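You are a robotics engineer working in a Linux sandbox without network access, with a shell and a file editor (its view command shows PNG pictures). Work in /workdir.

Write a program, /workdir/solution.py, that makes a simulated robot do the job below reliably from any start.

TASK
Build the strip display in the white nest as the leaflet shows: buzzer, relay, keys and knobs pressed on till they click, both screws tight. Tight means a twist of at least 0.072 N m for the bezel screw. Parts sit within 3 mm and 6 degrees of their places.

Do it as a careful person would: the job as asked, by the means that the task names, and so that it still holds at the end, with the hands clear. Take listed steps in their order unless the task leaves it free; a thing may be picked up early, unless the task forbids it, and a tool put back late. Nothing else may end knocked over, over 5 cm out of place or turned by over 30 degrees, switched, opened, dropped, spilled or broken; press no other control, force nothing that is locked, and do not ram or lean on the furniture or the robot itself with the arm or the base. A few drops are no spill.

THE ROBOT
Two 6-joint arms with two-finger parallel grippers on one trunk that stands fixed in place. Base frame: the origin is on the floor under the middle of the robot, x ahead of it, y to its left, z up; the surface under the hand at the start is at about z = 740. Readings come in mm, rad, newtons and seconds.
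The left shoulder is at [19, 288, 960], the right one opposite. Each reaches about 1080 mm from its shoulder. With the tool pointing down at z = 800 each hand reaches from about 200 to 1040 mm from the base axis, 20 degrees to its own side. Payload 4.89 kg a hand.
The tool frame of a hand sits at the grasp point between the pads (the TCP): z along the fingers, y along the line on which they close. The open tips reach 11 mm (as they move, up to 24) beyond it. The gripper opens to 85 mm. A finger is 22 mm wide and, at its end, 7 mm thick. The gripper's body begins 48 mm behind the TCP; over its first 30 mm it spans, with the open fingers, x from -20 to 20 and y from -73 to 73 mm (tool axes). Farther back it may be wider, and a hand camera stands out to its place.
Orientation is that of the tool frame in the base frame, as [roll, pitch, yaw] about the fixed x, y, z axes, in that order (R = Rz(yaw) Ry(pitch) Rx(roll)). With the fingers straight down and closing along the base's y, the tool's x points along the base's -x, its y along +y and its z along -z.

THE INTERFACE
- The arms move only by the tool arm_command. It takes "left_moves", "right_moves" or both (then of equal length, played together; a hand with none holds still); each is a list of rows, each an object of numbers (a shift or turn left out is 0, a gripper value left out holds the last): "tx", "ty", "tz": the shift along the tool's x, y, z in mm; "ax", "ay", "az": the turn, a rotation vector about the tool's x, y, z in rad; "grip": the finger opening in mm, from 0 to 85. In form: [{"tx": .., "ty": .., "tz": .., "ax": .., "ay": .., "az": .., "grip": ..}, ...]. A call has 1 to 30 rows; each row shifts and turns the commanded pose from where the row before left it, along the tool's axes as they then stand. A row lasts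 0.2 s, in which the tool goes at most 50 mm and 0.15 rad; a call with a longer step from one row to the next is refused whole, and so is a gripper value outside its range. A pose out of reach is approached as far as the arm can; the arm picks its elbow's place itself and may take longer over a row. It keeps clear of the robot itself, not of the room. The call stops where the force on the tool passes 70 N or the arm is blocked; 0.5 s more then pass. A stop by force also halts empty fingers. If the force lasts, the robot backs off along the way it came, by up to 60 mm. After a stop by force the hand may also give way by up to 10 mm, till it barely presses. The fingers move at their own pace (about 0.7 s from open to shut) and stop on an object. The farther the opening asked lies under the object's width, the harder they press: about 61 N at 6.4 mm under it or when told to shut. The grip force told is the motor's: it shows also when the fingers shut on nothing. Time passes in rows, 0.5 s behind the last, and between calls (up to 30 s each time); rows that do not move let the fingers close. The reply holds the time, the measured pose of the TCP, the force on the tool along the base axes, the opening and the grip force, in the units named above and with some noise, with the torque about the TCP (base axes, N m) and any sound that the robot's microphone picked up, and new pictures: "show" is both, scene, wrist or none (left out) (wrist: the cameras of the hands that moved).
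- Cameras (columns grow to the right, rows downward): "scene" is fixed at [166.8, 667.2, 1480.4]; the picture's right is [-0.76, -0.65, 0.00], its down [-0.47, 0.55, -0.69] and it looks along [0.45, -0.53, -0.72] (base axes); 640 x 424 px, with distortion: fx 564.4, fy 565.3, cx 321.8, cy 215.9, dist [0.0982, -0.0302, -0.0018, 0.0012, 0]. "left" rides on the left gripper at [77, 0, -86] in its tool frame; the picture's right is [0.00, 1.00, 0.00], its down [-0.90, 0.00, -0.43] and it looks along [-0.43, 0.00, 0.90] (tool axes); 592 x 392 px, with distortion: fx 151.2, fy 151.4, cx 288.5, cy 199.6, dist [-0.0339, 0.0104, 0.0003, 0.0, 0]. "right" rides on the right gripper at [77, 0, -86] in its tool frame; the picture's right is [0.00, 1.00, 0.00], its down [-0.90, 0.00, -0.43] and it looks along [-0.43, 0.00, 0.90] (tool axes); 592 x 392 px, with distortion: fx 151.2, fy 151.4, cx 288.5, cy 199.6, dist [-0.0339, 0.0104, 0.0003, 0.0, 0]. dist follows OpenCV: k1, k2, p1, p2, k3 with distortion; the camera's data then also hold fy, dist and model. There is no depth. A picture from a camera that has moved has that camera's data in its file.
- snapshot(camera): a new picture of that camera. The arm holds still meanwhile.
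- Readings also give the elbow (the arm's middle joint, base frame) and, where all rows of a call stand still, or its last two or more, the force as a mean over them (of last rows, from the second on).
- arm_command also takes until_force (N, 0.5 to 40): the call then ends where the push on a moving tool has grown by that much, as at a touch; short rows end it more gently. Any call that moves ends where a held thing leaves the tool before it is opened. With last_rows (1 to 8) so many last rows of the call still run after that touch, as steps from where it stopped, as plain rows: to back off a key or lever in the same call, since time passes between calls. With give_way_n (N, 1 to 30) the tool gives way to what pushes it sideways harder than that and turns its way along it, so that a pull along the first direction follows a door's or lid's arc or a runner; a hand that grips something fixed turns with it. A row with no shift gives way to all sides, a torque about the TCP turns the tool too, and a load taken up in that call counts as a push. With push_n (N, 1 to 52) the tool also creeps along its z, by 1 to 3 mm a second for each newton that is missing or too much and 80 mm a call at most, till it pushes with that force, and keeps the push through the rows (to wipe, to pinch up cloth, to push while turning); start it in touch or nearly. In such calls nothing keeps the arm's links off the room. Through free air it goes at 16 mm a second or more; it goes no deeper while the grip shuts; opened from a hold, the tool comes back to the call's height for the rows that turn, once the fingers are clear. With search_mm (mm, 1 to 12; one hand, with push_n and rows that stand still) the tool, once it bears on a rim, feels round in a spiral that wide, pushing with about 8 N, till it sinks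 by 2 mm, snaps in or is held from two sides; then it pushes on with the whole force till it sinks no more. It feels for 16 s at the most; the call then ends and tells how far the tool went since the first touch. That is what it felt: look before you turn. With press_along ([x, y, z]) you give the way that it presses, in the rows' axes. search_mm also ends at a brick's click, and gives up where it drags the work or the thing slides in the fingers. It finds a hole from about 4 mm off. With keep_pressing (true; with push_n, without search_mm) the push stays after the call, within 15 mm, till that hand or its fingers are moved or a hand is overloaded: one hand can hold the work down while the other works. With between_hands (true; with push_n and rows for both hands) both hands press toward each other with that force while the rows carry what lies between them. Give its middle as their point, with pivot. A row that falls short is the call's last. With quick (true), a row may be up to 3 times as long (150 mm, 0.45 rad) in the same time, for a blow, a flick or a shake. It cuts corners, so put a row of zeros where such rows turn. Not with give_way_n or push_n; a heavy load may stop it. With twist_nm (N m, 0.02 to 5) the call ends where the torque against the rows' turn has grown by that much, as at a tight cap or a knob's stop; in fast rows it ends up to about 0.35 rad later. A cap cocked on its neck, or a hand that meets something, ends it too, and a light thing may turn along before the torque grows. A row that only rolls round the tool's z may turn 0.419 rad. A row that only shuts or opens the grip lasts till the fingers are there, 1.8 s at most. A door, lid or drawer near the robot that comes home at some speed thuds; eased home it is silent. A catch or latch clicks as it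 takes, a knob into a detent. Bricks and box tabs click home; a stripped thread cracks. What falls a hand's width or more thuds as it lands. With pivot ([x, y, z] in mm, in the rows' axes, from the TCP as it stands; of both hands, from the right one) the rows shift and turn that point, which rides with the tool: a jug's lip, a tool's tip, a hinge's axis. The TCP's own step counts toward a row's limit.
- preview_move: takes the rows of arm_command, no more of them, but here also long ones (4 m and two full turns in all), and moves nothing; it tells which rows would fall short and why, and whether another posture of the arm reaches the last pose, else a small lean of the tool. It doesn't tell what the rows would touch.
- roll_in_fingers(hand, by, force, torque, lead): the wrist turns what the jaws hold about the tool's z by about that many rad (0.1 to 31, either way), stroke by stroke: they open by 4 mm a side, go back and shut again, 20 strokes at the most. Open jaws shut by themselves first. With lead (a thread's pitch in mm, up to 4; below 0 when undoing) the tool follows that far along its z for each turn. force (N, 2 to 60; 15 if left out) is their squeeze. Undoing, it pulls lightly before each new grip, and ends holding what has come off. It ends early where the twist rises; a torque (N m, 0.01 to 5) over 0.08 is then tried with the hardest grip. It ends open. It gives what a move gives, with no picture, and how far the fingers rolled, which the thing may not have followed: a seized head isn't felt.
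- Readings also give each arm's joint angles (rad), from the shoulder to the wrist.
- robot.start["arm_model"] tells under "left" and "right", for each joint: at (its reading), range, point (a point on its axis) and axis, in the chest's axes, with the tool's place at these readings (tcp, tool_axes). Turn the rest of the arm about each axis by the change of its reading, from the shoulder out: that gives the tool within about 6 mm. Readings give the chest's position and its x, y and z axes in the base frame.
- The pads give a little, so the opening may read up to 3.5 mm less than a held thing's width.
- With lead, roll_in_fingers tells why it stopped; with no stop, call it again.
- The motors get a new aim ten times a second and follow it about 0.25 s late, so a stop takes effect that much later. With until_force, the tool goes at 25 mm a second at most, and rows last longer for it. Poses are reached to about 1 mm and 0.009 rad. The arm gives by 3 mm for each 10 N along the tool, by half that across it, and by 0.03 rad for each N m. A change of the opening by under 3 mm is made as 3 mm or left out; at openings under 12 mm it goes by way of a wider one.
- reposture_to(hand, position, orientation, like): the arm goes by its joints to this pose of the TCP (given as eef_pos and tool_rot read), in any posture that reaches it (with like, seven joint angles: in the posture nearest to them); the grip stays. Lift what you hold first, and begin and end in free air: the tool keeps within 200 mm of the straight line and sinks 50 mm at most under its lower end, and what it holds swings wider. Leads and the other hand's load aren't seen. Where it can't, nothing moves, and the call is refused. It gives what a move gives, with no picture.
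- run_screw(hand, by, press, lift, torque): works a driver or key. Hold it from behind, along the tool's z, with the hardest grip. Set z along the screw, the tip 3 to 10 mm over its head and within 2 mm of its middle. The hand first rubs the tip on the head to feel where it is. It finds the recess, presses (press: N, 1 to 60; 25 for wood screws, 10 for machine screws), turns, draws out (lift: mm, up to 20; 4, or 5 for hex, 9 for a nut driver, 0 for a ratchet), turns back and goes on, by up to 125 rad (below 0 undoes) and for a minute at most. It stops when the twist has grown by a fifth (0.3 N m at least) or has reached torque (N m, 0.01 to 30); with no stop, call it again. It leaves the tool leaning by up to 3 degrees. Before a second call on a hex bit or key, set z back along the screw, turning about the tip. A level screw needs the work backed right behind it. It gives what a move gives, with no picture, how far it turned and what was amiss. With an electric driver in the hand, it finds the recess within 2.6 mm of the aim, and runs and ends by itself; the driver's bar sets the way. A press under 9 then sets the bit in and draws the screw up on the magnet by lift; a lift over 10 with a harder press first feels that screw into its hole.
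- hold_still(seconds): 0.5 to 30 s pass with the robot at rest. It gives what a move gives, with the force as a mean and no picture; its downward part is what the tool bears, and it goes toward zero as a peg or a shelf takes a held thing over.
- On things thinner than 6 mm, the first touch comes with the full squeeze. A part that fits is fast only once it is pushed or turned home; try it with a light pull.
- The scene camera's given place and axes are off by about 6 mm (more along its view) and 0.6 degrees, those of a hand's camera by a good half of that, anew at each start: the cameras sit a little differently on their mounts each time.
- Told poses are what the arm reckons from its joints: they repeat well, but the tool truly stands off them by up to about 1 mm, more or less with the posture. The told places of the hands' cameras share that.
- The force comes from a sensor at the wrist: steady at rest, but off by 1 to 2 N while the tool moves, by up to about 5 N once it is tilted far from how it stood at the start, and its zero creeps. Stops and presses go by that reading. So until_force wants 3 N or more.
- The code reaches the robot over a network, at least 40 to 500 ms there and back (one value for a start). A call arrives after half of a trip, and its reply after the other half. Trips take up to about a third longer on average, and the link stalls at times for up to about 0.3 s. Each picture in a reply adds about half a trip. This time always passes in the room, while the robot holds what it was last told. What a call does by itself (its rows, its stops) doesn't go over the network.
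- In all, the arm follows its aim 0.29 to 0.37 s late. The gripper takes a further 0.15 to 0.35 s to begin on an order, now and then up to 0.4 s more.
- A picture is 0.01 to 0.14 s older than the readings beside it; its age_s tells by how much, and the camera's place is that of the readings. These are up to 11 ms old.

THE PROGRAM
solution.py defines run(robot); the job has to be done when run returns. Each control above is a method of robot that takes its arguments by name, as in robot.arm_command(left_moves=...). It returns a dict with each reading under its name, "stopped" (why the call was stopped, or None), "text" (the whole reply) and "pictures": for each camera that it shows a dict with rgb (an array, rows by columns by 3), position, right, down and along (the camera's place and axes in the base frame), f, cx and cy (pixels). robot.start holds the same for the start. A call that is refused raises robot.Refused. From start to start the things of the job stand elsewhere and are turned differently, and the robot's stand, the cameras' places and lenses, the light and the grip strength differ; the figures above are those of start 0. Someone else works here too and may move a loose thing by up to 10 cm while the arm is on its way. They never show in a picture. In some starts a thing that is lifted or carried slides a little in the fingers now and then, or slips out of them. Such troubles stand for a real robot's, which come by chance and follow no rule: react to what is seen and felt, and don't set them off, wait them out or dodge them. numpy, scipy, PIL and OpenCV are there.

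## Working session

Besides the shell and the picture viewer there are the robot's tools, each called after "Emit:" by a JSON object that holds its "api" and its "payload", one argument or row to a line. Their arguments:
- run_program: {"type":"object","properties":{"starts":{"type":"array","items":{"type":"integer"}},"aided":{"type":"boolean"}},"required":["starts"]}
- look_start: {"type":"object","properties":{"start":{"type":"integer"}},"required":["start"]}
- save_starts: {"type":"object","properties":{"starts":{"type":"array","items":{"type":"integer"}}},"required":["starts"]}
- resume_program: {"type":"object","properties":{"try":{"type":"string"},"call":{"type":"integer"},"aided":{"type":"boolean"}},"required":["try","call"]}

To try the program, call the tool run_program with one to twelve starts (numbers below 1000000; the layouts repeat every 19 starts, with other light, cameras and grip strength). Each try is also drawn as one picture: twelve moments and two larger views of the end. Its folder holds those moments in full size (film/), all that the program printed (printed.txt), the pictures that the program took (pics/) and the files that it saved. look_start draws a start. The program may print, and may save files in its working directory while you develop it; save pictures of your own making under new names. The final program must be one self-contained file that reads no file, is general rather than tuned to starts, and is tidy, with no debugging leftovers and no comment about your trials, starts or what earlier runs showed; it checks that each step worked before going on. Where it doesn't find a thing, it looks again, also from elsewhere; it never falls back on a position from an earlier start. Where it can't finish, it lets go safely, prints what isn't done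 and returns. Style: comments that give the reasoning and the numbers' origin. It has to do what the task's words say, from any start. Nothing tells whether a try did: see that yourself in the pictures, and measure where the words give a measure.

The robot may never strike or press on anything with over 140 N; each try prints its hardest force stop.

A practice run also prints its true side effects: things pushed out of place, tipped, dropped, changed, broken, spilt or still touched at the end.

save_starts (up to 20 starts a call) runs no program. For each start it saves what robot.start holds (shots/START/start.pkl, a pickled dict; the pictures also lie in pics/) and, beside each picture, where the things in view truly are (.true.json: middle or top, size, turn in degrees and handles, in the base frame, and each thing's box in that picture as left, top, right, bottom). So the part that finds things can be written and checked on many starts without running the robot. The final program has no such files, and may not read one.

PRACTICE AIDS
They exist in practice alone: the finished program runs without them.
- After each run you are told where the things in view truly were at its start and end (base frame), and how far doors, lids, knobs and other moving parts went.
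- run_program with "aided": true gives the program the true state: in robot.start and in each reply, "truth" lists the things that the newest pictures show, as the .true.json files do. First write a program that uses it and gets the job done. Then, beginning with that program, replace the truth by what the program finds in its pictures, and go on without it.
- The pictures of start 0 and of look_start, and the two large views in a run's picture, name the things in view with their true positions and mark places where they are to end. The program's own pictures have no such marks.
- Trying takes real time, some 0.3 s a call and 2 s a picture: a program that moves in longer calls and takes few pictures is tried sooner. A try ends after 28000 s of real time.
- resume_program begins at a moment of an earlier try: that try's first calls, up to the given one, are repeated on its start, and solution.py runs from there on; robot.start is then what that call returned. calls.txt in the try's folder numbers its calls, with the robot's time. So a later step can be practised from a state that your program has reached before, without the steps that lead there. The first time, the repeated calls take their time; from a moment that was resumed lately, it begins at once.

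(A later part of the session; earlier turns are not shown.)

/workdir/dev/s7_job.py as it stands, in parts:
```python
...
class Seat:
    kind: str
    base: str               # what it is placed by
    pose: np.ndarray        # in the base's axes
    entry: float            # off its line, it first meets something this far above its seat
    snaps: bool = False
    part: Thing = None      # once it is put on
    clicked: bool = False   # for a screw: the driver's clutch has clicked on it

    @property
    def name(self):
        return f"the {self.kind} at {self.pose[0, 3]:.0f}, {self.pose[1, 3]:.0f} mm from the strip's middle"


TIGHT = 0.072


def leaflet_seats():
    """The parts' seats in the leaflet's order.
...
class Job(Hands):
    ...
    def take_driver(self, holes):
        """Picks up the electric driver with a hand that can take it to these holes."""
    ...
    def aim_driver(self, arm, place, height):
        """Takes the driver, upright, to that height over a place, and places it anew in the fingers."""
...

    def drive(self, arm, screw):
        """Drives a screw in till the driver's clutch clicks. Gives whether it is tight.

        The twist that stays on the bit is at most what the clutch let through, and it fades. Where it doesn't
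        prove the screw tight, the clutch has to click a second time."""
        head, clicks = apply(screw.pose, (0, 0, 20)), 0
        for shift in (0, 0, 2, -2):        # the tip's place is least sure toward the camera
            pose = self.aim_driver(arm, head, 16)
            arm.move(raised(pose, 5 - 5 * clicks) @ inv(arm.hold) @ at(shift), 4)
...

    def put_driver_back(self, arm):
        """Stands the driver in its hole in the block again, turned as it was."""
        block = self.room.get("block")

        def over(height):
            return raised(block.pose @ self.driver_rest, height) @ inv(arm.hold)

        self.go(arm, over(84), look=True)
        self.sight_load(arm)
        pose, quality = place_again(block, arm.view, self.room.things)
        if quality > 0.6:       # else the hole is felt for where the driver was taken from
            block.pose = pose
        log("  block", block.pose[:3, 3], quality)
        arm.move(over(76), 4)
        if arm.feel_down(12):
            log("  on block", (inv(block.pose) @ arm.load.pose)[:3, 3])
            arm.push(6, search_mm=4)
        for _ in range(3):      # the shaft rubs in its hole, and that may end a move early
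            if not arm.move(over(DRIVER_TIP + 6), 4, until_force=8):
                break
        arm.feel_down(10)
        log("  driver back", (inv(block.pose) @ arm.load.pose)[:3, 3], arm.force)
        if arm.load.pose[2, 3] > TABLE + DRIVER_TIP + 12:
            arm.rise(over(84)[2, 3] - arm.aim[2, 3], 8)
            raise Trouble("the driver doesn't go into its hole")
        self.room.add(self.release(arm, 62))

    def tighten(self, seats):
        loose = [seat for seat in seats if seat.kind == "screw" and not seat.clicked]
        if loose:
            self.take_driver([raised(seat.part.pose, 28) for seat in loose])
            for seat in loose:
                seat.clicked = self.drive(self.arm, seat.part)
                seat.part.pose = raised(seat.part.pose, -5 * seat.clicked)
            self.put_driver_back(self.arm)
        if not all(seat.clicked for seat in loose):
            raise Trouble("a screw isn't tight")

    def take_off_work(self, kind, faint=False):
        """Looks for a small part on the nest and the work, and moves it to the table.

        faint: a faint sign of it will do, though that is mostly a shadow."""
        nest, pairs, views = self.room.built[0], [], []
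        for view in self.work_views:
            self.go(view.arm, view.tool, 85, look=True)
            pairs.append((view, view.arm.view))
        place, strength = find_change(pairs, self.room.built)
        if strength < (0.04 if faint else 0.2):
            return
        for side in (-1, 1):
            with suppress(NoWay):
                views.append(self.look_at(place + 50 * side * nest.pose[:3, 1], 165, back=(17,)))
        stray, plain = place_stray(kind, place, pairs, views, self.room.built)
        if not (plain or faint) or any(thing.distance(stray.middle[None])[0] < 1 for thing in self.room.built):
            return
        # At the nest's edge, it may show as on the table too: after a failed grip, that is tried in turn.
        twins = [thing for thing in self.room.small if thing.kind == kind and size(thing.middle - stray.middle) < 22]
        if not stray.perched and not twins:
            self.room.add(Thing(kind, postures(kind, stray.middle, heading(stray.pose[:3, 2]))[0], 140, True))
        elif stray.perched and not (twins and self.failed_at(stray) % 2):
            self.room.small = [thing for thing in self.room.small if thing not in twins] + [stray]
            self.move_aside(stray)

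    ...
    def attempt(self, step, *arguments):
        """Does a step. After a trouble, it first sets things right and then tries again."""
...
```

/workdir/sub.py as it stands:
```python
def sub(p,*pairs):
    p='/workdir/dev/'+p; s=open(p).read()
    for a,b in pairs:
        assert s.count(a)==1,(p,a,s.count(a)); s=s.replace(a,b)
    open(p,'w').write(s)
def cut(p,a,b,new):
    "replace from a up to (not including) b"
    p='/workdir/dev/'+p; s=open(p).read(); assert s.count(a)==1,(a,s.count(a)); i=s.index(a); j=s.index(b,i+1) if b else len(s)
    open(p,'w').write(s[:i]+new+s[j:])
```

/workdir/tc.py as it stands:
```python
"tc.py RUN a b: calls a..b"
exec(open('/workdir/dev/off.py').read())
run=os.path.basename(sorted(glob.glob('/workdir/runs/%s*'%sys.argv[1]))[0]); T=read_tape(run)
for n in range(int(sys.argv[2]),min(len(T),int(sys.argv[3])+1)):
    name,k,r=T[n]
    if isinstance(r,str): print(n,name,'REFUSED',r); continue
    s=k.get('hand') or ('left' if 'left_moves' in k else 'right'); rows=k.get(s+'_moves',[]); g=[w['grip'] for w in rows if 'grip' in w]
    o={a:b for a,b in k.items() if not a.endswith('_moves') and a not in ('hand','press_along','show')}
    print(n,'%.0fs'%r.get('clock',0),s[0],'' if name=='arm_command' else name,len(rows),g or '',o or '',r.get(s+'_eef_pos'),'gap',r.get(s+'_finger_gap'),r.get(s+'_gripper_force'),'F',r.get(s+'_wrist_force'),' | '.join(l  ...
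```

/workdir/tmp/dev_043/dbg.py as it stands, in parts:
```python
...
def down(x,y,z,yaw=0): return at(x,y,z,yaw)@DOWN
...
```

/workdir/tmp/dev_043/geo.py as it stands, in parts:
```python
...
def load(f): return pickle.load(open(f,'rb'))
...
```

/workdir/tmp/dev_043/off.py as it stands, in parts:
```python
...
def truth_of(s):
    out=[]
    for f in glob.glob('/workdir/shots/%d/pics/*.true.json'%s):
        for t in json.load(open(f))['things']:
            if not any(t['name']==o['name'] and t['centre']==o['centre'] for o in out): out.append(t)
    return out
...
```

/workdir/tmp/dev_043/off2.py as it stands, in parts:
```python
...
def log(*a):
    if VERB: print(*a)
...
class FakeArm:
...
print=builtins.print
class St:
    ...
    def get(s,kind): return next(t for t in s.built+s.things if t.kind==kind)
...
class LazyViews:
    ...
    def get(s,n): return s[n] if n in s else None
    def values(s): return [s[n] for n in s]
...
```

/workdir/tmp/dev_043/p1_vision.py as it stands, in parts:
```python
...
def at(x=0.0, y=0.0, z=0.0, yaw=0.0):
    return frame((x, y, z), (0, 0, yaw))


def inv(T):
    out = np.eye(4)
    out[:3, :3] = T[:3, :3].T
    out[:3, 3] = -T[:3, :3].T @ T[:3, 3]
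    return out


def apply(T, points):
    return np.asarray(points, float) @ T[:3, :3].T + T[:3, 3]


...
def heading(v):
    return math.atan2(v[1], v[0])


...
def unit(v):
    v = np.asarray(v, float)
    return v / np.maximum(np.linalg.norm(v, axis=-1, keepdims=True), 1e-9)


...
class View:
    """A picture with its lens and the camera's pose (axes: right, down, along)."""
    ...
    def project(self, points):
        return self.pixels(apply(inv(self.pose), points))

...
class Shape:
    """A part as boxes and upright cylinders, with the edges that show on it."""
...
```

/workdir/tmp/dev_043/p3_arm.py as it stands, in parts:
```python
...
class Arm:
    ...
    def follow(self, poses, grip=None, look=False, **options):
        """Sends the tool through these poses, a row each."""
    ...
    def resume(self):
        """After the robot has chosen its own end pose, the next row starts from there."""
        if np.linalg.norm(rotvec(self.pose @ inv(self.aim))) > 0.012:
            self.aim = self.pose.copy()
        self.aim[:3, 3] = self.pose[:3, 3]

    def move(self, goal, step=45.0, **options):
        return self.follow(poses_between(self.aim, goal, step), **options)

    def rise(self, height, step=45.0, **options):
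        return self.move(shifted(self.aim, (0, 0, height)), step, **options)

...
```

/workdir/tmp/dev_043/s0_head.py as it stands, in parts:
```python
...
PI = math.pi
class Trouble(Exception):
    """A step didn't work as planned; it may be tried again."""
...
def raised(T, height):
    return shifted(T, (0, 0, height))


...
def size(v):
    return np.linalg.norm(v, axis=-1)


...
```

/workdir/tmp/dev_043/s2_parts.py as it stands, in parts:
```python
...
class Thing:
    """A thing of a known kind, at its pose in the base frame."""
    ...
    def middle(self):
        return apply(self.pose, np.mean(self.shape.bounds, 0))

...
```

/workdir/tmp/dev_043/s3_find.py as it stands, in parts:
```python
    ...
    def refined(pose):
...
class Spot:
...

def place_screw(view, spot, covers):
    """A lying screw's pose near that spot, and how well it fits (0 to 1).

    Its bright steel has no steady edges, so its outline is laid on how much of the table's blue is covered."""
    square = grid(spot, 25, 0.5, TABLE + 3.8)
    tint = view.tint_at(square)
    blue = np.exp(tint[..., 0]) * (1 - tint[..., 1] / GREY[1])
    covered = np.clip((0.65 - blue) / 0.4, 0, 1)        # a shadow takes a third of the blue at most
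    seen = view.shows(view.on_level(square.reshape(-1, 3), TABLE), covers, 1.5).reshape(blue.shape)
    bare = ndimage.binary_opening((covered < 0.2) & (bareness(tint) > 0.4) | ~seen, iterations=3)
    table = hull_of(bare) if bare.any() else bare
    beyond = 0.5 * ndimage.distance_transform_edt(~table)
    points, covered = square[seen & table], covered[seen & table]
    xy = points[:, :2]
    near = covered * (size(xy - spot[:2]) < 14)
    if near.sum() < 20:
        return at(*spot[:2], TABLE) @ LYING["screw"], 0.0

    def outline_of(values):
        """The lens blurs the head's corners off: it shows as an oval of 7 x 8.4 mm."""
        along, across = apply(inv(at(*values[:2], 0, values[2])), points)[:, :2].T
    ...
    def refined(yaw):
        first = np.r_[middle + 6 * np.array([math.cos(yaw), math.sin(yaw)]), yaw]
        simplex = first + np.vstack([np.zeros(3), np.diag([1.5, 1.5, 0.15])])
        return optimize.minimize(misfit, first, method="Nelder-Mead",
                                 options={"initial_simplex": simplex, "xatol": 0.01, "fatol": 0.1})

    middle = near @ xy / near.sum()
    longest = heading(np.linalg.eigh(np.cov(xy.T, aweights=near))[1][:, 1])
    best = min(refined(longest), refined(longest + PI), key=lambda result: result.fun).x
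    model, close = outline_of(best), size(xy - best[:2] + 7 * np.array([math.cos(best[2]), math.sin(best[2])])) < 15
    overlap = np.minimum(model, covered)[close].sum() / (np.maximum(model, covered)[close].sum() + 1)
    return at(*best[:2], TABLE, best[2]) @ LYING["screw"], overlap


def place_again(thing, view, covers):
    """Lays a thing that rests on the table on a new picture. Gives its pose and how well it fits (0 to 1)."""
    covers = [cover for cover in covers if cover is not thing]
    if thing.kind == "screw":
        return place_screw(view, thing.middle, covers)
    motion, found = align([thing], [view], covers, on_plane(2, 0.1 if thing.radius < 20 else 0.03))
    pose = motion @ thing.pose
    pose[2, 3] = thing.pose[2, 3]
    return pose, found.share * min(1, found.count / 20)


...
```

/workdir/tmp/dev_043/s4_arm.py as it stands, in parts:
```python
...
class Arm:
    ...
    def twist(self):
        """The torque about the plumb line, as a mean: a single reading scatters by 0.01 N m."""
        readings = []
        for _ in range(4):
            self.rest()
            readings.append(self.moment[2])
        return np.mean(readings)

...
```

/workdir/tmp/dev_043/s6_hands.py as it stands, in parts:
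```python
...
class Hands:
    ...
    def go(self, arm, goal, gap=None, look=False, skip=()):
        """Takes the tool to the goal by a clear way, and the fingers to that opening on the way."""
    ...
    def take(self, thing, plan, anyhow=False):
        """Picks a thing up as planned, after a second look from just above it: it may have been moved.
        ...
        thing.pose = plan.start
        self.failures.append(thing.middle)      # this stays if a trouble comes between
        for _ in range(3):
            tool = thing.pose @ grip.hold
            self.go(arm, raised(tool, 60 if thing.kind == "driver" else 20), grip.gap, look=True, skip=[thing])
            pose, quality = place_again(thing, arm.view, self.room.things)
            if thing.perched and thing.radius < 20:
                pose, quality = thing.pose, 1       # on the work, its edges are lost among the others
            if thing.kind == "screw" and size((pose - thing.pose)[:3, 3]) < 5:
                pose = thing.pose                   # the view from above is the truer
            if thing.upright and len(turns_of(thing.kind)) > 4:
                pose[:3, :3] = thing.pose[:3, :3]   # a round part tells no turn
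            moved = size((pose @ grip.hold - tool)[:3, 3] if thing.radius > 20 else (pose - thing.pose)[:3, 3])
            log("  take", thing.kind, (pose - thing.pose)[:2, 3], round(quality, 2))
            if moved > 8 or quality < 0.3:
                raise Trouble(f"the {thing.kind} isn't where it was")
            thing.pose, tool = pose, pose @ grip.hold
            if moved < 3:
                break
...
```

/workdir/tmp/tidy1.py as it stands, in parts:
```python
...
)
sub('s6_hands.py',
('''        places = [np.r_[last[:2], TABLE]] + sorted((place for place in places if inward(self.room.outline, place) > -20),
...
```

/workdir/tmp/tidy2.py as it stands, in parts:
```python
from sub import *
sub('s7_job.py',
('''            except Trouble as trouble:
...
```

```bash
cd /workdir; ./lg 044_start100 80 140 170; echo; ./lg 044_start99 66 122 170
```

```text
#84 work [0.34 0.19 0.78] -11.3 0.85 490
#84 inspect screw [-0.46 0.37 -1.29] [-0.05 -2.08 0. ] 0.78 85
#84 check 0.87
#85 find screw (([397.87, 130.28, 741.88]), ([ 0.88, -0.44, 0.16])) 0.83
#85 plan screw ('left', 0.0, (11.3))
#85 plan screw ('right', 0.0, (2.3))
#86 take screw [16.54 -7. ] 0.35
#86 trouble <class '<run_path>.Trouble'> 
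#86 Again, since the screw isn't where it was.
#88 find screw (([398.32, 130.41, 741.88]), ([ 0.88, -0.46, 0.16])) 0.83
#88 plan screw ('right', 0.0, (2.6))
#89 take screw [15.51 -6.98] 0.35
#89 trouble <class '<run_path>.Trouble'> 
#89 Again, since the screw isn't where it was.
#92 find screw (([464.62, -8.49, 741.88]), ([0.82, 0.55, 0.16])) 0.43
#93 find screw (([416.57, 122.44, 741.88]), ([-0.92, 0.35, 0.16])) 0.79
#93 plan screw ('right', 0.0, (3.6))
#94 take screw [0. 0.] 0.29
#94 trouble <class '<run_path>.Trouble'> 
#94 Again, since the screw isn't where it was.
#95 find screw (([462.18, 173.2 , 741.88]), ([-0.67, -0.72, 0.16])) 0.4
#96 find screw (([397.94, 130.05, 741.88]), ([ 0.91, -0.39, 0.16])) 0.83
#100 drag screw [406.99 126.11 743.45] [30. 0. 0.] [30.27 0.11 -3.45] -1.0 [ 0.3 -0.7 -0.1]
#101 trouble <class '<run_path>.Trouble'> 
#101 Again, since the screw couldn't be gripped where it was.
#103 find screw (([421.06, 139.7 , 741.88]), ([ 0.05, -0.99, 0.16])) 0.64
#103 plan screw ('right', 0.7, (3.2))
#104 take screw [0. 0.] 0.62
#107 gap 4.1 9.0 [-0.3 -0.8 4.1]
#110 down screw [-0.34 0.07 -0.03] [ 0.6 -0.6 0.4]
#112 find screw (([556.42, 143.27, 741.88]), ([-0.97, -0.2 , 0.16])) 0.48
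#113 find screw (([539.68, 156.27, 741.88]), ([ 0.09, -0.98, 0.16])) 0.63
#113 plan screw None
#113 plan screw ('right', 0.7, (3.8))
#114 take screw [0. 0.] 0.71
#117 gap 8.8 9.0 [ 0.1 -0.4 0.2]
#120 down screw [ 0.13 -0.02 0.2 ] [ 0.8 -0.3 0.4]
#122 find screw (([557.57, 99.96, 741.88]), ([-0.99, -0.05, 0.16])) 0.49
#123 find screw (([540.77, 115.44, 741.88]), ([ 0.03, -0.99, 0.16])) 0.55
#127 drag screw [541.07 105.57 743.45] [-15. -25.98 0. ] [-14. -25.7 8.03] -1.0 [ 0.5 -0.4 -0.2]
#128 trouble <class '<run_path>.Trouble'> 
#128 Again, since a screw didn't lie flat and free.
#131 stray [635.13 188.58 788.19] 0.09007033475482717
#132 find screw (([550.02, 65.35, 741.88]), ([-0.28, 0.95, 0.16])) 0.84
#132 plan screw ('right', 0.0, (13.5))
#133 take screw [0. 0.] 0.79
#136 table 0.411881010047523 True [-1.9 -1.7 -0.1]
#138 gap 8.8 9.0 [-1.6 -1.8 -0.8]
#140 work [0.3 0.34 0.03] -8.8 0.94 321

#67 table 0.011881010047545715 True [-3.8 -3.4 3.5]
#69 gap 8.8 9.0 [-3.4 -4.6 -0.4]
#71 trouble <class '<run_path>.Trouble'> 
#71 Again, since the screw has left the fingers.
#74 stray [ 637.49 -140.87 788.2 ] 0.08410338626974287
#75 find screw (([ 604.91, -223.77, 741.88]), ([-0.65, -0.74, 0.16])) 0.8
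#75 plan screw ('left', 0.0, (5.9))
#76 take screw [0. 0.] 0.77
#79 table 0.011881010047545715 True [-3.9 -4. 3.7]
#81 gap 8.8 9.0 [-3.9 -4.9 -0.1]
#83 work [0.68 0.88 0.56] 1.0 0.95 183
#85 at [-0.03 -0.26 0.36] [2.2 1.6 0. ]
#90 work [0.65 0.04 0.29] 1.4 0.96 520
#90 inspect screw [-0.07 0.31 -0.86] [0.04 3.53 0. ] 0.8 84
#90 check 0.94
#92 find screw (([ 468.15, -250.11, 741.88]), ([-0.98, -0.09, 0.16])) 0.69
#92 plan screw None
#92 plan screw ('left', 0.0, (2.1))
#93 take screw [-14.03 16.5 ] 0.29
#93 trouble <class '<run_path>.Trouble'> 
#93 Again, since the screw isn't where it was.
#94 find screw (([ 467.99, -250.47, 741.88]), ([-0.99, -0.07, 0.16])) 0.76
#94 plan screw ('left', 0.0, (3.0))
#95 take screw [0. 0.] 0.43
#97 trouble <class '<run_path>.Trouble'> 
#97 Again, since the fingers met something beside the screw.
#101 find screw (([ 467.84, -250.51, 741.88]), ([-0.99, -0.03, 0.16])) 0.72
#101 plan screw ('left', 0.0, (2.8))
#102 take screw [0. 0.] 0.59
#104 trouble <class '<run_path>.Trouble'> 
#104 Again, since the fingers met something beside the screw.
#105 find screw (([ 456.33, -251.57, 741.88]), ([-0.95, 0.27, 0.16])) 0.59
#109 drag screw [ 446.82 -248.9 743.45] [-15. -25.98 0. ] [-15.77 -26.37 -2.67] -0.9999999999999999 [-0.1 0.7 0.3]
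#110 trouble <class '<run_path>.Trouble'> 
#110 Again, since the screw couldn't be gripped where it was.
#112 find screw (([ 454.77, -281.77, 741.88]), ([-0.44, 0.89, 0.16])) 0.78
#112 plan screw ('right', 0.0, (9.2))
#115 find screw (([ 453.52, -280.38, 741.88]), ([-0.41, 0.9 , 0.16])) 0.81
#115 plan screw ('right', 0.0, (8.0))
#116 take screw [0. 0.] 0.79
#119 table -0.588118989952477 True [ 0.4 -1.5 1.7]
#121 gap 8.8 9.0 [ 0.5 -1.7 1.4]
```

```bash
cd /workdir && cat tmp/pics.py | head -30; python3 tc.py 044_start100 85 96 150; ./lg 043_start100 420 470 150 | grep -E "screw"
```

```text
"pics.py run:call:x0,y0,x1,y1:zoom ... -> tmp/o.png with model overlay (append :r for raw)"
exec(open('/workdir/dev/off2.py').read())
ims=[]
for a in sys.argv[1:]:
    f=a.split(':'); s=St(f[0],int(f[1])); roi=tuple(map(int,f[2].split(','))) if len(f)>2 and f[2] else None; z=float(f[3]) if len(f)>3 else 1
    im=draw(s.view,[] if f[-1]=='r' else s.things,z,roi,s.things); cv2.putText(im,f[0][4:]+':'+f[1],(4,16),0,.55,(0,255,255),2); ims.append(im)
rows=[[]]
for im in ims:
    if sum(i.shape[1] for i in rows[-1])+im.shape[1]>1800: rows.append([])
    rows[-1].append(im)
W=max(sum(i.shape[1] for i in r) for r in rows); out=[]
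for r in rows:
    H=max(i.shape[0] for i in r); r=np.hstack([np.pad(i,((0,H-i.shape[0]),(0,0),(0,0))) for i in r]); out.append(np.pad(r,((0,0),(0,W-r.shape[1]),(0,0))))
cv2.imwrite('/workdir/tmp/o.png',np.vstack(out))
85 262s r  7   [358.2, 112.4, 789.0] gap 85.3 0.0 F [0.2, 0.0, -0.1] 
86 266s r  7 [19.0]  [413.8, 122.8, 786.0] gap 18.8 0.1 F [0.1, -0.3, 0.0] 
87 273s r  27 [85.0]  [744.1, -136.4, 888.3] gap 84.8 0.0 F [0.0, -0.3, 0.1] 
88 280s r  25   [346.9, 122.0, 788.4] gap 84.8 0.0 F [0.3, -0.2, -0.5] 
89 284s r  7 [19.0]  [414.9, 122.6, 785.8] gap 18.8 0.1 F [0.0, -0.7, 0.0] 
90 286s r  7 [85.0]  [619.4, 9.5, 888.4] gap 85.3 0.2 F [0.1, 0.2, 0.0] 
91 290s r  8   [351.5, 24.2, 787.7] gap 85.3 0.1 F [0.3, -0.5, -0.5] 
92 294s r  13   [506.2, 53.4, 788.6] gap 85.3 0.0 F [-0.4, -0.3, -0.6] 
93 297s r  5   [445.6, 176.9, 788.5] gap 85.3 0.0 F [0.4, -0.1, -0.4] 
94 302s r  14 [19.0]  [400.0, 128.9, 785.8] gap 19.2 0.0 F [0.7, 0.2, -0.2] 
95 305s r  7 [85.0]  [392.6, 178.3, 788.4] gap 85.3 0.0 F [0.2, -0.4, -0.2] 
96 308s r  5   [378.6, 167.8, 788.3] gap 85.3 0.0 F [0.5, -0.1, -0.6] 
#435 inspect screw [-0.19 -0.64 -0.81] [0.65 0.99 0.05] 0.81 85
#435 STEP the screw at 112, 0 mm from the strip's middle 1246.0
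#436 find screw (([398.85, 130. , 741.88]), ([ 0.9 , -0.4 , 0.16])) 0.85
#436 plan screw ('left', 0.0, (11.4))
#436 plan screw ('right', 0.0, (2.3))
#437 take screw [0. 0.] 0.82
#443 down screw [ 0.11 -0.22 -0.14] [0. 0. 0.8]
#445 find screw (([499.45, 117.81, 741.88]), ([ 0.02, -0.99, 0.16])) 0.83
#445 plan screw ('right', 0.0, (9.7))
#446 take screw [0. 0.] 0.76
#462 inspect screw [ 0.01 0.21 -0.42] [-0.25 1.8 0.01] 0.86 85
#462 STEP tightening the screws 1311.9
```

```bash
cd /workdir && rm -f tmp/o.png; cat > tmp/crop.py <<'EOF'
"crop.py run:call:x,y[:half] ... -> raw crops round a table point"
exec(open('/workdir/dev/off2.py').read())
ims=[]
for a in sys.argv[1:]:
    f=a.split(':'); s=St(f[0],int(f[1])); p=np.r_[list(map(float,f[2].split(','))),743.]; h=int(f[3]) if len(f)>3 else 30
    u,v=s.view.project(p[None])[0].round().astype(int); im=np.pad(s.view.rgb,((200,200),(200,200),(0,0)))[v+200-h:v+200+h,u+200-h:u+200+h]
    im=cv2.resize(im[...,::-1].astype(np.uint8),(360,360),interpolation=cv2.INTER_CUBIC); cv2.putText(im,f[0][:3]+f[0][9:]+':'+f[1],(4,16),0,.55,(0,255,255),2); ims.append(im)
while len(ims)%4 and len(ims)>4: ims.append(0*ims[0])
cv2.imwrite('/workdir/tmp/o.png',np.vstack([np.hstack(ims[i:i+4]) for i in range(0,len(ims),4)]))
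EOF
python3 tmp/crop.py 044_start100:85:407,127 044_start100:86:407,127 044_start100:93:407,127 044_start100:94:407,127 043_start100:436:407,127 043_start100:437:407,127 044_start100:113:541,146 044_start100:123:541,106
```

```text
(no output)
```

View /workdir/tmp/o.png

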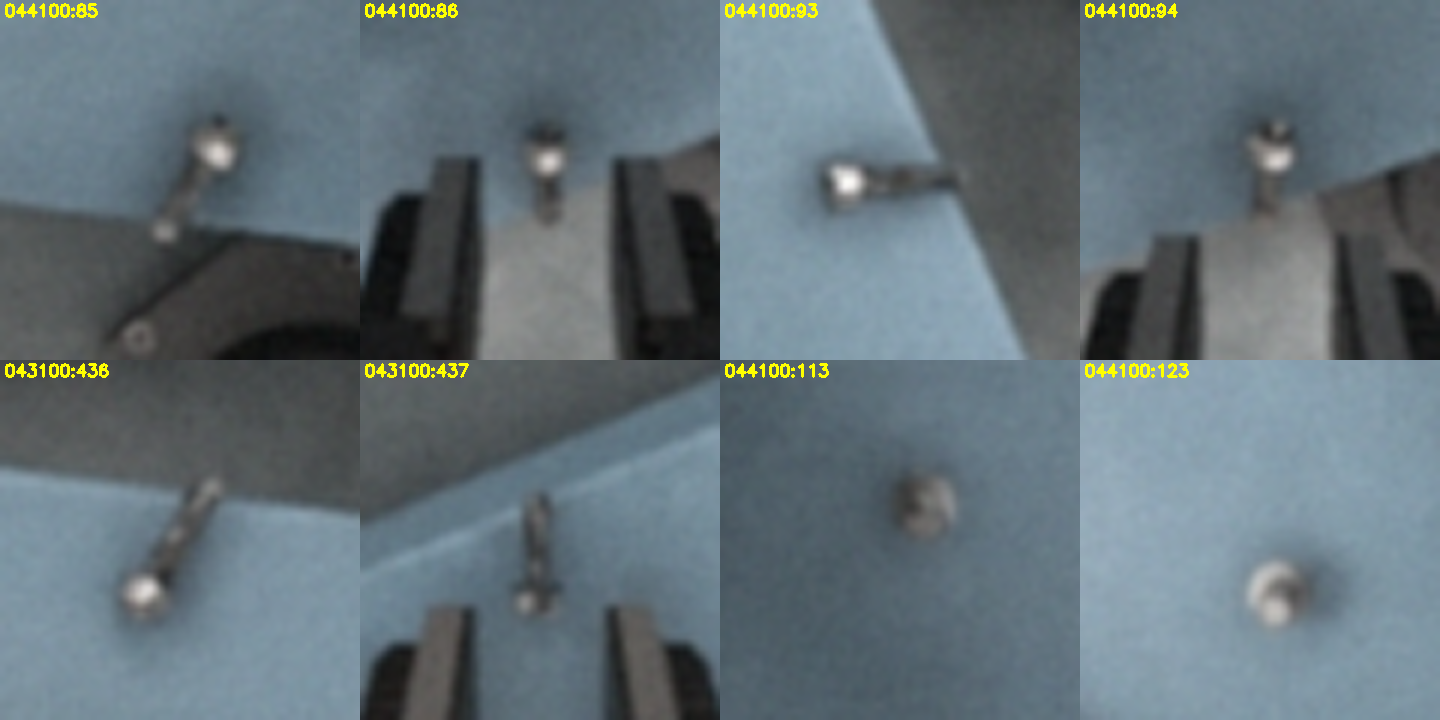

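```bash
cd /workdir && sed -n 1,24p dev/off2.py; cat > tmp/scases.py <<'EOF'
exec(open('/workdir/dev/off2.py').read())
import glob,re,pickle,json
truth={}
for L in range(19):
    for f in glob.glob('/workdir/shots/%d/pics/*scene*.true.json'%L)+glob.glob('/workdir/shots/%d/pics/*.true.json'%L):
        d=json.load(open(f)); d=d if isinstance(d,list) else d.get('things',d)
        for t in d:
            if 'screw' in t['name'] and 'driver' not in t['name'] and 'holder' not in t['name'] and 'middle' in t:
                m=np.array(t['middle'][:2]); l=truth.setdefault(L,[])
                if all(size(m-x)>3 for x in l): l.append(m)
cases=[]
for f in sorted(glob.glob('/workdir/runs/0[34]*_start*/log.txt')):
    run=f.split('/')[3]
    if int(run[:3])<34: continue
    L=int(run[9:])%19
    for m in re.finditer(r'#(\d+) +find screw \(\(\[([^\]]*)\]\), \(\[([^\]]*)\]\)\) ([\d.]+)',open(f).read()):
        p,d=(np.array([float(x) for x in m.group(k).split(',')]) for k in (2,3)); mid=p+10*d
        k=[i for i,x in enumerate(truth.get(L,[])) if size(x-mid[:2])<5]
        if not k: continue
        s=St(run,int(m.group(1))); v=s.view
        covers=[(t.kind,t.pose) for t in s.things if size(t.middle-mid)>12]
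        cases.append(dict(run=run,call=int(m.group(1)),key=(L,k[0]),true=truth[L][k[0]],mid=mid,d=d,q=float(m.group(4)),covers=covers,
             view=dict(rgb=v.rgb.astype(np.uint8),focal=v.focal,centre=v.centre,dist=v.dist,tool=v.tool,mount=v.arm.mount,hand=v.hand.boxes)))
pickle.dump(cases,open('/workdir/tmp/scases.pkl','wb')); print(len(cases))
by={}
for c in cases: by.setdefault(c['key'],[]).append(c)
for k,l in sorted(by.items()): print(k,l[0]['true'],' '.join('%d(%.2f)'%(np.degrees(heading(c['d'])),c['q']) for c in l))
EOF
time python3 tmp/scases.py
```

```text
"offline helpers for the real program"
import pickle,glob,sys,os,json,time
for f in sorted(glob.glob('/workdir/dev/s[0-9]*.py')): exec(compile(open(f).read(),f,'exec'))
exec(open('/workdir/dev/dbg.py').read())
VERB=True
def log(*a):
    if VERB: print(*a)
_s=open('/workdir/dev/off.py').read()
exec(_s[_s.index('def stack'):_s.index('def ortho')]); exec(_s[_s.index('def truth_of'):])
if 'TOLD_MOUNT' not in globals(): TOLD_MOUNT = np.array([[0, -0.9024, -0.431, 76.8], [1, 0, 0, 0], [0, -0.431, 0.9024, -86.3], [0, 0, 0, 1]])
class FakeArm:
    def __init__(s,side): s.side=side; s.mount=TOLD_MOUNT.copy(); s.offset=np.zeros(3)
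def tapeviews(run,arms=None):
    arms=arms or {s:FakeArm(s) for s in ('left','right')}; out={}
    for n,e in enumerate(read_tape(os.path.basename(glob.glob('/workdir/runs/'+run)[0]))):
        if isinstance(e[2],str): continue
        r=unpack(e[2])
        for side,p in r['pictures'].items():
            if side=='scene' or n==0: continue
            u,_,vt=np.linalg.svd(np.array([p['right'],p['down'],p['along']],float).T); T=np.eye(4); T[:3,:3]=u@vt@TOLD_MOUNT[:3,:3].T; T[:3,3]=r[side+'_eef_pos']
            out[n]=View(p,arms[side],T,r[side+'_finger_gap'])
    return out
def survey_views(s): return list(tapeviews('02[34]_start%d'%s).values())
def draw(view,things,s=2,roi=None,covers=()):
0
real	0m0.394s
user	0m0.522s
sys	0m0.056s
```

```bash
cd /workdir && ls shots shots/5 shots/5/pics | head -40; python3 -c "
import json,glob
d=json.load(open(sorted(glob.glob('/workdir/shots/5/pics/*.true.json'))[0])); print(str(d)[:700])"; sed -n '/def truth_of/,$p' dev/off.py | head -12; sed -n '/^class St/,/^def /p' dev/off2.py | head -24; grep -m2 "find screw" runs/043_start100/log.txt
```

```text
shots:
0
1
10
11
12
13
14
15
16
17
18
2
3
4
5
6
7
9

shots/5:
pics
start.pkl

shots/5/pics:
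000_left.json
000_left.png
000_left.true.json
000_right.json
000_right.png
000_right.true.json
000_scene.json
000_scene.png
000_scene.true.json
{'time_s': 0.0, 'things': [{'name': 'rear housing', 'centre': [699.0, 401.0, 755.0], 'size': [254.0, 51.0, 30.0], 'yaw': 102.0, 'tilt': 0, 'foot_top_z': [740.0, 770.0], 'box': [261, 210, 349, 241]}, {'name': 'circuit board', 'centre': [583.0, 426.0, 757.0], 'size': [208.0, 43.0, 34.0], 'yaw': -83.0, 'tilt': 0, 'foot_top_z': [740.0, 774.0], 'box': [274, 176, 357, 200]}, {'name': 'orange spacer', 'centre': [523.0, 192.0, 745.0], 'size': [12.0, 12.0, 11.0], 'yaw': 117.0, 'tilt': 0, 'foot_top_z': [740.0, 751.0], 'box': [216, 163, 224, 169]}, {'name': 'orange spacer', 'centre': [434.0, 211.0, 745.0], 'size': [12.0, 12.0, 11.0], 'yaw': 101.0, 'tilt': 0, 'foot_top_z': [740.0, 751.0], 'box': [218, 1
def truth_of(s):
    out=[]
    for f in glob.glob('/workdir/shots/%d/pics/*.true.json'%s):
        for t in json.load(open(f))['things']:
            if not any(t['name']==o['name'] and t['centre']==o['centre'] for o in out): out.append(t)
    return out
STARTS=[s for s in range(19) if s!=8]
class St:
    "state of a run just before call n's reply was used; s.view = that call's picture"
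    cache={}
    def __init__(s,run,n):
        run=os.path.basename(glob.glob('/workdir/runs/'+run)[0])
        if run not in St.cache:
            S={}
            with open('/workdir/runs/%s/state.pkl'%run,'rb') as f:
                try:
                    while True: k,v=pickle.load(f); S[k]=v
                except EOFError: pass
            arms={k:FakeArm(k) for k in ('left','right')}
            for k,a in arms.items(): a.mount,a.offset=S[max(S)]['arms'][k][:2]
            St.cache[run]=S,tapeviews(run,arms),arms
        S,s.views,s.arms=St.cache[run]; d=S[max(k for k in S if k<=n)]; s.outline=d['outline']; s.view=s.views.get(n)
        s.large,s.small,s.built=([Thing(*t) for t in d[g]] for g in ('large','small','built')); s.load=None
        if s.view:
            _,_,kind,s.hold=d['arms'][s.view.arm.side]
            if kind: s.load=Thing(kind,s.view.tool@s.hold)
        s.things=s.large+s.small+s.built+([s.load] if s.load else [])
    def get(s,kind): return next(t for t in s.built+s.things if t.kind==kind)
def ortho(view,T,w,h,s):
#415   find screw (([560.35, 147.93, 741.88]), ([-0.98,  0.14,  0.16])) 0.8
#417   find screw (([560.22, 147.71, 741.88]), ([-0.98,  0.16,  0.16])) 0.87
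```

```bash
cd /workdir && python3 - <<'EOF'
s=open('/workdir/tmp/scases.py').read()
i=s.index('truth={}'); j=s.index('cases=[]')
s=s[:i]+"truth={L:[np.array(t['centre'][:2]) for t in truth_of(L) if t['name']=='bezel screw'] for L in STARTS}\n"+s[j:]
s=s.replace("    L=int(run[9:])%19\n","    L=int(run[9:])%19; St.cache.clear()\n")
open('/workdir/tmp/scases.py','w').write(s)
EOF
time python3 tmp/scases.py
```

```text
130
(0, 0) [536.  59.] -118(0.82) -120(0.76) -119(0.73)
(0, 1) [403. -34.] -1(0.83) -180(0.74) 1(0.84) -1(0.82) 0(0.73) 1(0.80)
(1, 0) [361. 101.] -58(0.80) -59(0.83) -59(0.82) -59(0.83) -59(0.82)
(1, 1) [ 464. -122.] -145(0.74) -144(0.82) -146(0.84) -145(0.72) -146(0.87)
(2, 0) [ 528. -378.] -49(0.78) -46(0.85) -50(0.83) -54(0.85) -48(0.85)
(2, 1) [755. -66.] -69(0.86) -70(0.89) -73(0.85) -72(0.85)
(3, 0) [ 516. -282.] 5(0.83) 5(0.79) 5(0.90)
(3, 1) [ 492. -216.] -23(0.78) -21(0.84) -22(0.85)
(4, 0) [ 569. -261.] -138(0.81) -140(0.84) -140(0.80) -139(0.82)
(4, 1) [ 458. -251.] -174(0.63) -173(0.84) -174(0.79) -174(0.69) -175(0.76) -178(0.72)
(5, 0) [551. 150.] 169(0.76) 168(0.80) 170(0.80) 168(0.81) 170(0.79) 170(0.83) 171(0.80) 170(0.87) 169(0.84) 168(0.84)
(5, 1) [407. 127.] -25(0.81) -23(0.81) -24(0.82) -24(0.81) -23(0.85) -26(0.83) -27(0.83) 159(0.79) -23(0.83)
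(6, 0) [561. -44.] 43(0.75) 43(0.84)
(6, 1) [ 344. -187.] 18(0.78) 23(0.85) 18(0.86)
(7, 0) [456. -93.] 95(0.82) 95(0.82) 92(0.76) 94(0.77)
(7, 1) [ 474. -251.] -122(0.82) -124(0.85) -128(0.83) -123(0.84)
(9, 0) [ 492. -108.] 109(0.82)
(9, 1) [ 659. -300.] 149(0.79)
(10, 0) [ 547. -223.] -161(0.80) -159(0.81)
(10, 1) [ 515. -105.] 117(0.79) 115(0.82)
(11, 0) [522.  23.] 13(0.85) 12(0.82) 15(0.87)
(11, 1) [ 476. -136.] 58(0.82) 56(0.71) 60(0.81)
(12, 0) [455. 116.] 141(0.79) 141(0.77)
(12, 1) [ 628. -314.] -138(0.86) -139(0.78) -134(0.78)
(13, 0) [280. -32.] -41(0.78) -40(0.81) -39(0.80)
(13, 1) [ 241. -276.] -179(0.78) 172(0.84) 168(0.71)
(14, 0) [506. -69.] 126(0.75) 125(0.79)
(14, 1) [ 454. -422.] -25(0.78) -24(0.81) -23(0.88)
(15, 0) [ 487. -403.] 39(0.83) 40(0.80) 41(0.80)
(15, 1) [363. -29.] 178(0.78) 179(0.80) 179(0.84)
(16, 0) [ 441. -310.] -80(0.83) -75(0.86) -79(0.84) -76(0.85) -77(0.87)
(16, 1) [562. -60.] -123(0.80) -128(0.83) -127(0.83)
(17, 0) [404. -23.] -52(0.83) -51(0.75) -53(0.76)
(17, 1) [ 570. -212.] 178(0.78) 180(0.83) 178(0.84)
(18, 0) [688. -80.] -125(0.83) -125(0.73) -123(0.80)
(18, 1) [ 483. -112.] 15(0.81) 15(0.80) 17(0.84)
real	0m7.033s
user	0m3.161s
sys	0m0.943s
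```

```bash
cd /workdir && cat > tmp/stest.py <<'EOF'
exec(open('/workdir/dev/off2.py').read())
import inspect
cases=pickle.load(open('/workdir/tmp/scases.pkl','rb'))
def mkview(d):
    v=View.__new__(View); v.rgb=d['rgb'].astype(np.float32); v.focal,v.centre,v.dist=d['focal'],d['centre'],d['dist']
    v.arm=FakeArm('left'); v.arm.mount=d['mount']; v.told=d['tool']; v.hand=Shape(); v.hand.boxes=d['hand']; return v
by={}
for c in cases: by.setdefault(c['key'],[]).append(c)
for l in by.values():
    ds=np.array([unit(c['d'][:2]) for c in l]); ref=unit(ds[(ds@ds.sum(0))>0].mean(0))
    for c in l: c['ref']=ref; c['v']=mkview(c['view'])
src=open('/workdir/dev/s3_find.py').read(); src=src[src.index('def place_screw'):src.index('def place_again')]
src=src.replace("best = min(refined(longest), refined(longest + PI), key=lambda result: result.fun).x","R=[refined(longest), refined(longest + PI)]; global LAST; LAST=R; best = min(R, key=lambda result: result.fun).x")
edge=[c for c in cases if c['key'] in ((0,1),(5,1),(17,0),(13,1),(15,1),(1,0),(6,1))]
for k in (0,2,3,4):
    s=src.replace("points, covered = square[seen & table], covered[seen & table]","seen &= ndimage.binary_erosion(table, iterations=%d, border_value=1) if %d else table\n    points, covered = square[seen], covered[seen]"%(k,k))
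    exec(s); out=[]
    for c in edge:
        pose,q=place_screw(c['v'],c['mid'],[Thing(*t) for t in c['covers']])
        good=[r.fun for r in LAST if math.cos(r.x[2]-heading(c['ref']))>0]; bad=[r.fun for r in LAST if math.cos(r.x[2]-heading(c['ref']))<=0]
        out.append((c['key'],(min(bad) if bad else 999)-(min(good) if good else 999),q,size(Thing('screw',pose).middle[:2]-c['true'])))
    print(k,' '.join('%d:%.0f'%(o[0][0],o[1]) for o in out),'| q %.2f min %.2f err %.2f'%(np.mean([o[2] for o in out]),min(o[2] for o in out),np.mean([o[3] for o in out])))
EOF
OMP_NUM_THREADS=1 python3 tmp/stest.py
```

```text
0 5:28 5:30 15:47 17:62 0:108 13:73 1:59 5:68 6:64 1:75 5:18 6:74 13:94 15:90 17:77 0:12 0:108 0:83 1:59 13:62 15:100 17:64 5:60 6:85 0:80 1:80 5:-16 5:84 5:42 5:60 0:80 1:57 | q 0.79 min 0.48 err 1.12
2 5:25 5:30 15:47 17:62 0:97 13:73 1:59 5:63 6:64 1:75 5:20 6:74 13:94 15:90 17:77 0:33 0:110 0:80 1:59 13:62 15:100 17:64 5:56 6:85 0:72 1:80 5:11 5:83 5:35 5:67 0:77 1:57 | q 0.82 min 0.70 err 0.83
3 5:20 5:26 15:47 17:62 0:90 13:73 1:59 5:57 6:64 1:75 5:16 6:74 13:94 15:90 17:77 0:25 0:108 0:74 1:59 13:62 15:100 17:64 5:51 6:85 0:65 1:80 5:10 5:80 5:28 5:67 0:71 1:57 | q 0.82 min 0.70 err 0.80
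4 5:14 5:21 15:47 17:62 0:83 13:73 1:59 5:51 6:64 1:75 5:12 6:74 13:94 15:90 17:77 0:997 0:104 0:68 1:59 13:62 15:100 17:64 5:46 6:85 0:58 1:80 5:8 5:76 5:21 5:64 0:65 1:57 | q 0.82 min 0.70 err 0.76
```

```bash
cd /workdir && cat > tmp/ed44.py <<'EOF'
from sub import *
sub('s3_find.py',
("""    points, covered = square[seen & table], covered[seen & table]
""","""    seen &= ndimage.binary_erosion(table, iterations=2, border_value=1)     # the table's blurred edge looks like steel
    points, covered = square[seen], covered[seen]
"""))
sub('s6_hands.py',
("""            if thing.kind == "screw" and size((pose - thing.pose)[:3, 3]) < 5:
                pose = thing.pose                   # the view from above is the truer
""","""            if thing.kind == "screw" and size(Thing("screw", pose).middle - thing.middle) < 5:
                pose = thing.pose                   # the view from above is the truer, and tells head from tip
"""))
sub('s7_job.py',
("""    clicked: bool = False   # for a screw: the driver's clutch has clicked on it
""","""    clicked: bool = False   # it has snapped home; for a screw, the driver's clutch has let go at its seat
    twist: float = 0.0      # what a screw has borne
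"""),
("""TIGHT = 0.072
""","""TIGHT = 0.072 + 0.02        # the twist asked, and twice the scatter of a reading
"""))
cut('s7_job.py','    def drive(self','    def put_driver_back','''    def drive(self, arm, seat):
        """Drives a screw in till the driver's clutch clicks, and measures the twist that it then bears."""
        screw = seat.part
        for shift in (0, 0, 2, -2):        # the tip's place is least sure toward the camera
            head = apply(screw.pose, (0, 0, 20))
            pose = self.aim_driver(arm, head, 16)
            arm.move(raised(pose, 5) @ inv(arm.hold) @ at(shift), 4)
            slack, arm.sounds = arm.twist(), ""
            # The clutch lets go at about 0.09 N m; the limit given lies above that, and only guards the thread.
            arm.take(self.robot.run_screw(hand=arm.side, by=60, press=10, lift=4, torque=0.12))
            arm.resume()
            log("  screw", arm.reply["stopped"], arm.sounds, slack, arm.moment[2], arm.force, arm.load.pose[:3, 3] - head, arm.reply["clock"])
            # The bit goes 3.5 mm into the head, and the screw 5 mm down.
            if not seat.clicked and arm.clicked and arm.load.pose[2, 3] < head[2] - 6:
                seat.clicked, screw.pose = True, raised(screw.pose, -5)
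            # What the clutch leaves on the bit fades. The wrist's least turn adds 0.1 to 0.2 N m on a tight screw.
            for _ in range(3 * seat.clicked):
                if arm.moment[2] - slack < TIGHT:
                    arm.move(arm.aim @ at(yaw=0.009))
                    log("  on", arm.moment[2] - slack, arm.force)
            seat.twist = (arm.moment[2] - slack) * seat.clicked
            # The twist jams the bit in the head, and it would lift the work: turn back first.
            for _ in range(6):
                if arm.moment[2] - slack > 0.03:
                    arm.follow([arm.aim @ at(yaw=-0.009)] * 3)
                    log("  back", arm.moment[2] - slack, arm.force, arm.sounds)
            arm.rise(10, 1.5)
            log("  twist", seat.twist, arm.moment[2] - slack, arm.force, arm.sounds)
            arm.rise(15, 5)
            if seat.twist >= TIGHT:
                print(f"A screw is tight: it has borne {seat.twist:.2f} N m.")
                return

''')
cut('s7_job.py','    def tighten(self','    def take_off_work','''    def tighten(self, seats):
        loose = [seat for seat in seats if seat.kind == "screw" and seat.twist < TIGHT]
        if loose:
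            self.take_driver([raised(seat.part.pose, 28) for seat in loose])
            for seat in loose:
                self.drive(self.arm, seat)
            self.put_driver_back(self.arm)
        if any(seat.twist < TIGHT for seat in loose):
            raise Trouble("a screw isn't tight")

''')
EOF
PYTHONPATH=. python3 tmp/ed44.py && FINAL=1 ./mk2.sh && python3 tmp/lint.py; cat > dev/xscrew2.py <<'EOF'
def run(robot):
    job, seats = Job(robot), leaflet_seats()
    seats = [s for s in seats if s.kind in ("housing", "bezel", "screw")]
    job.attempt(job.survey)
    for s in seats:
        job.attempt(job.install, s)
    job.attempt(job.tighten, seats)
    job.attempt(lambda: job.go(job.arm, job.arm.home, gap=85))
EOF
./mk2.sh xscrew2.py
```

```text
unused def run
2390 lines 
```

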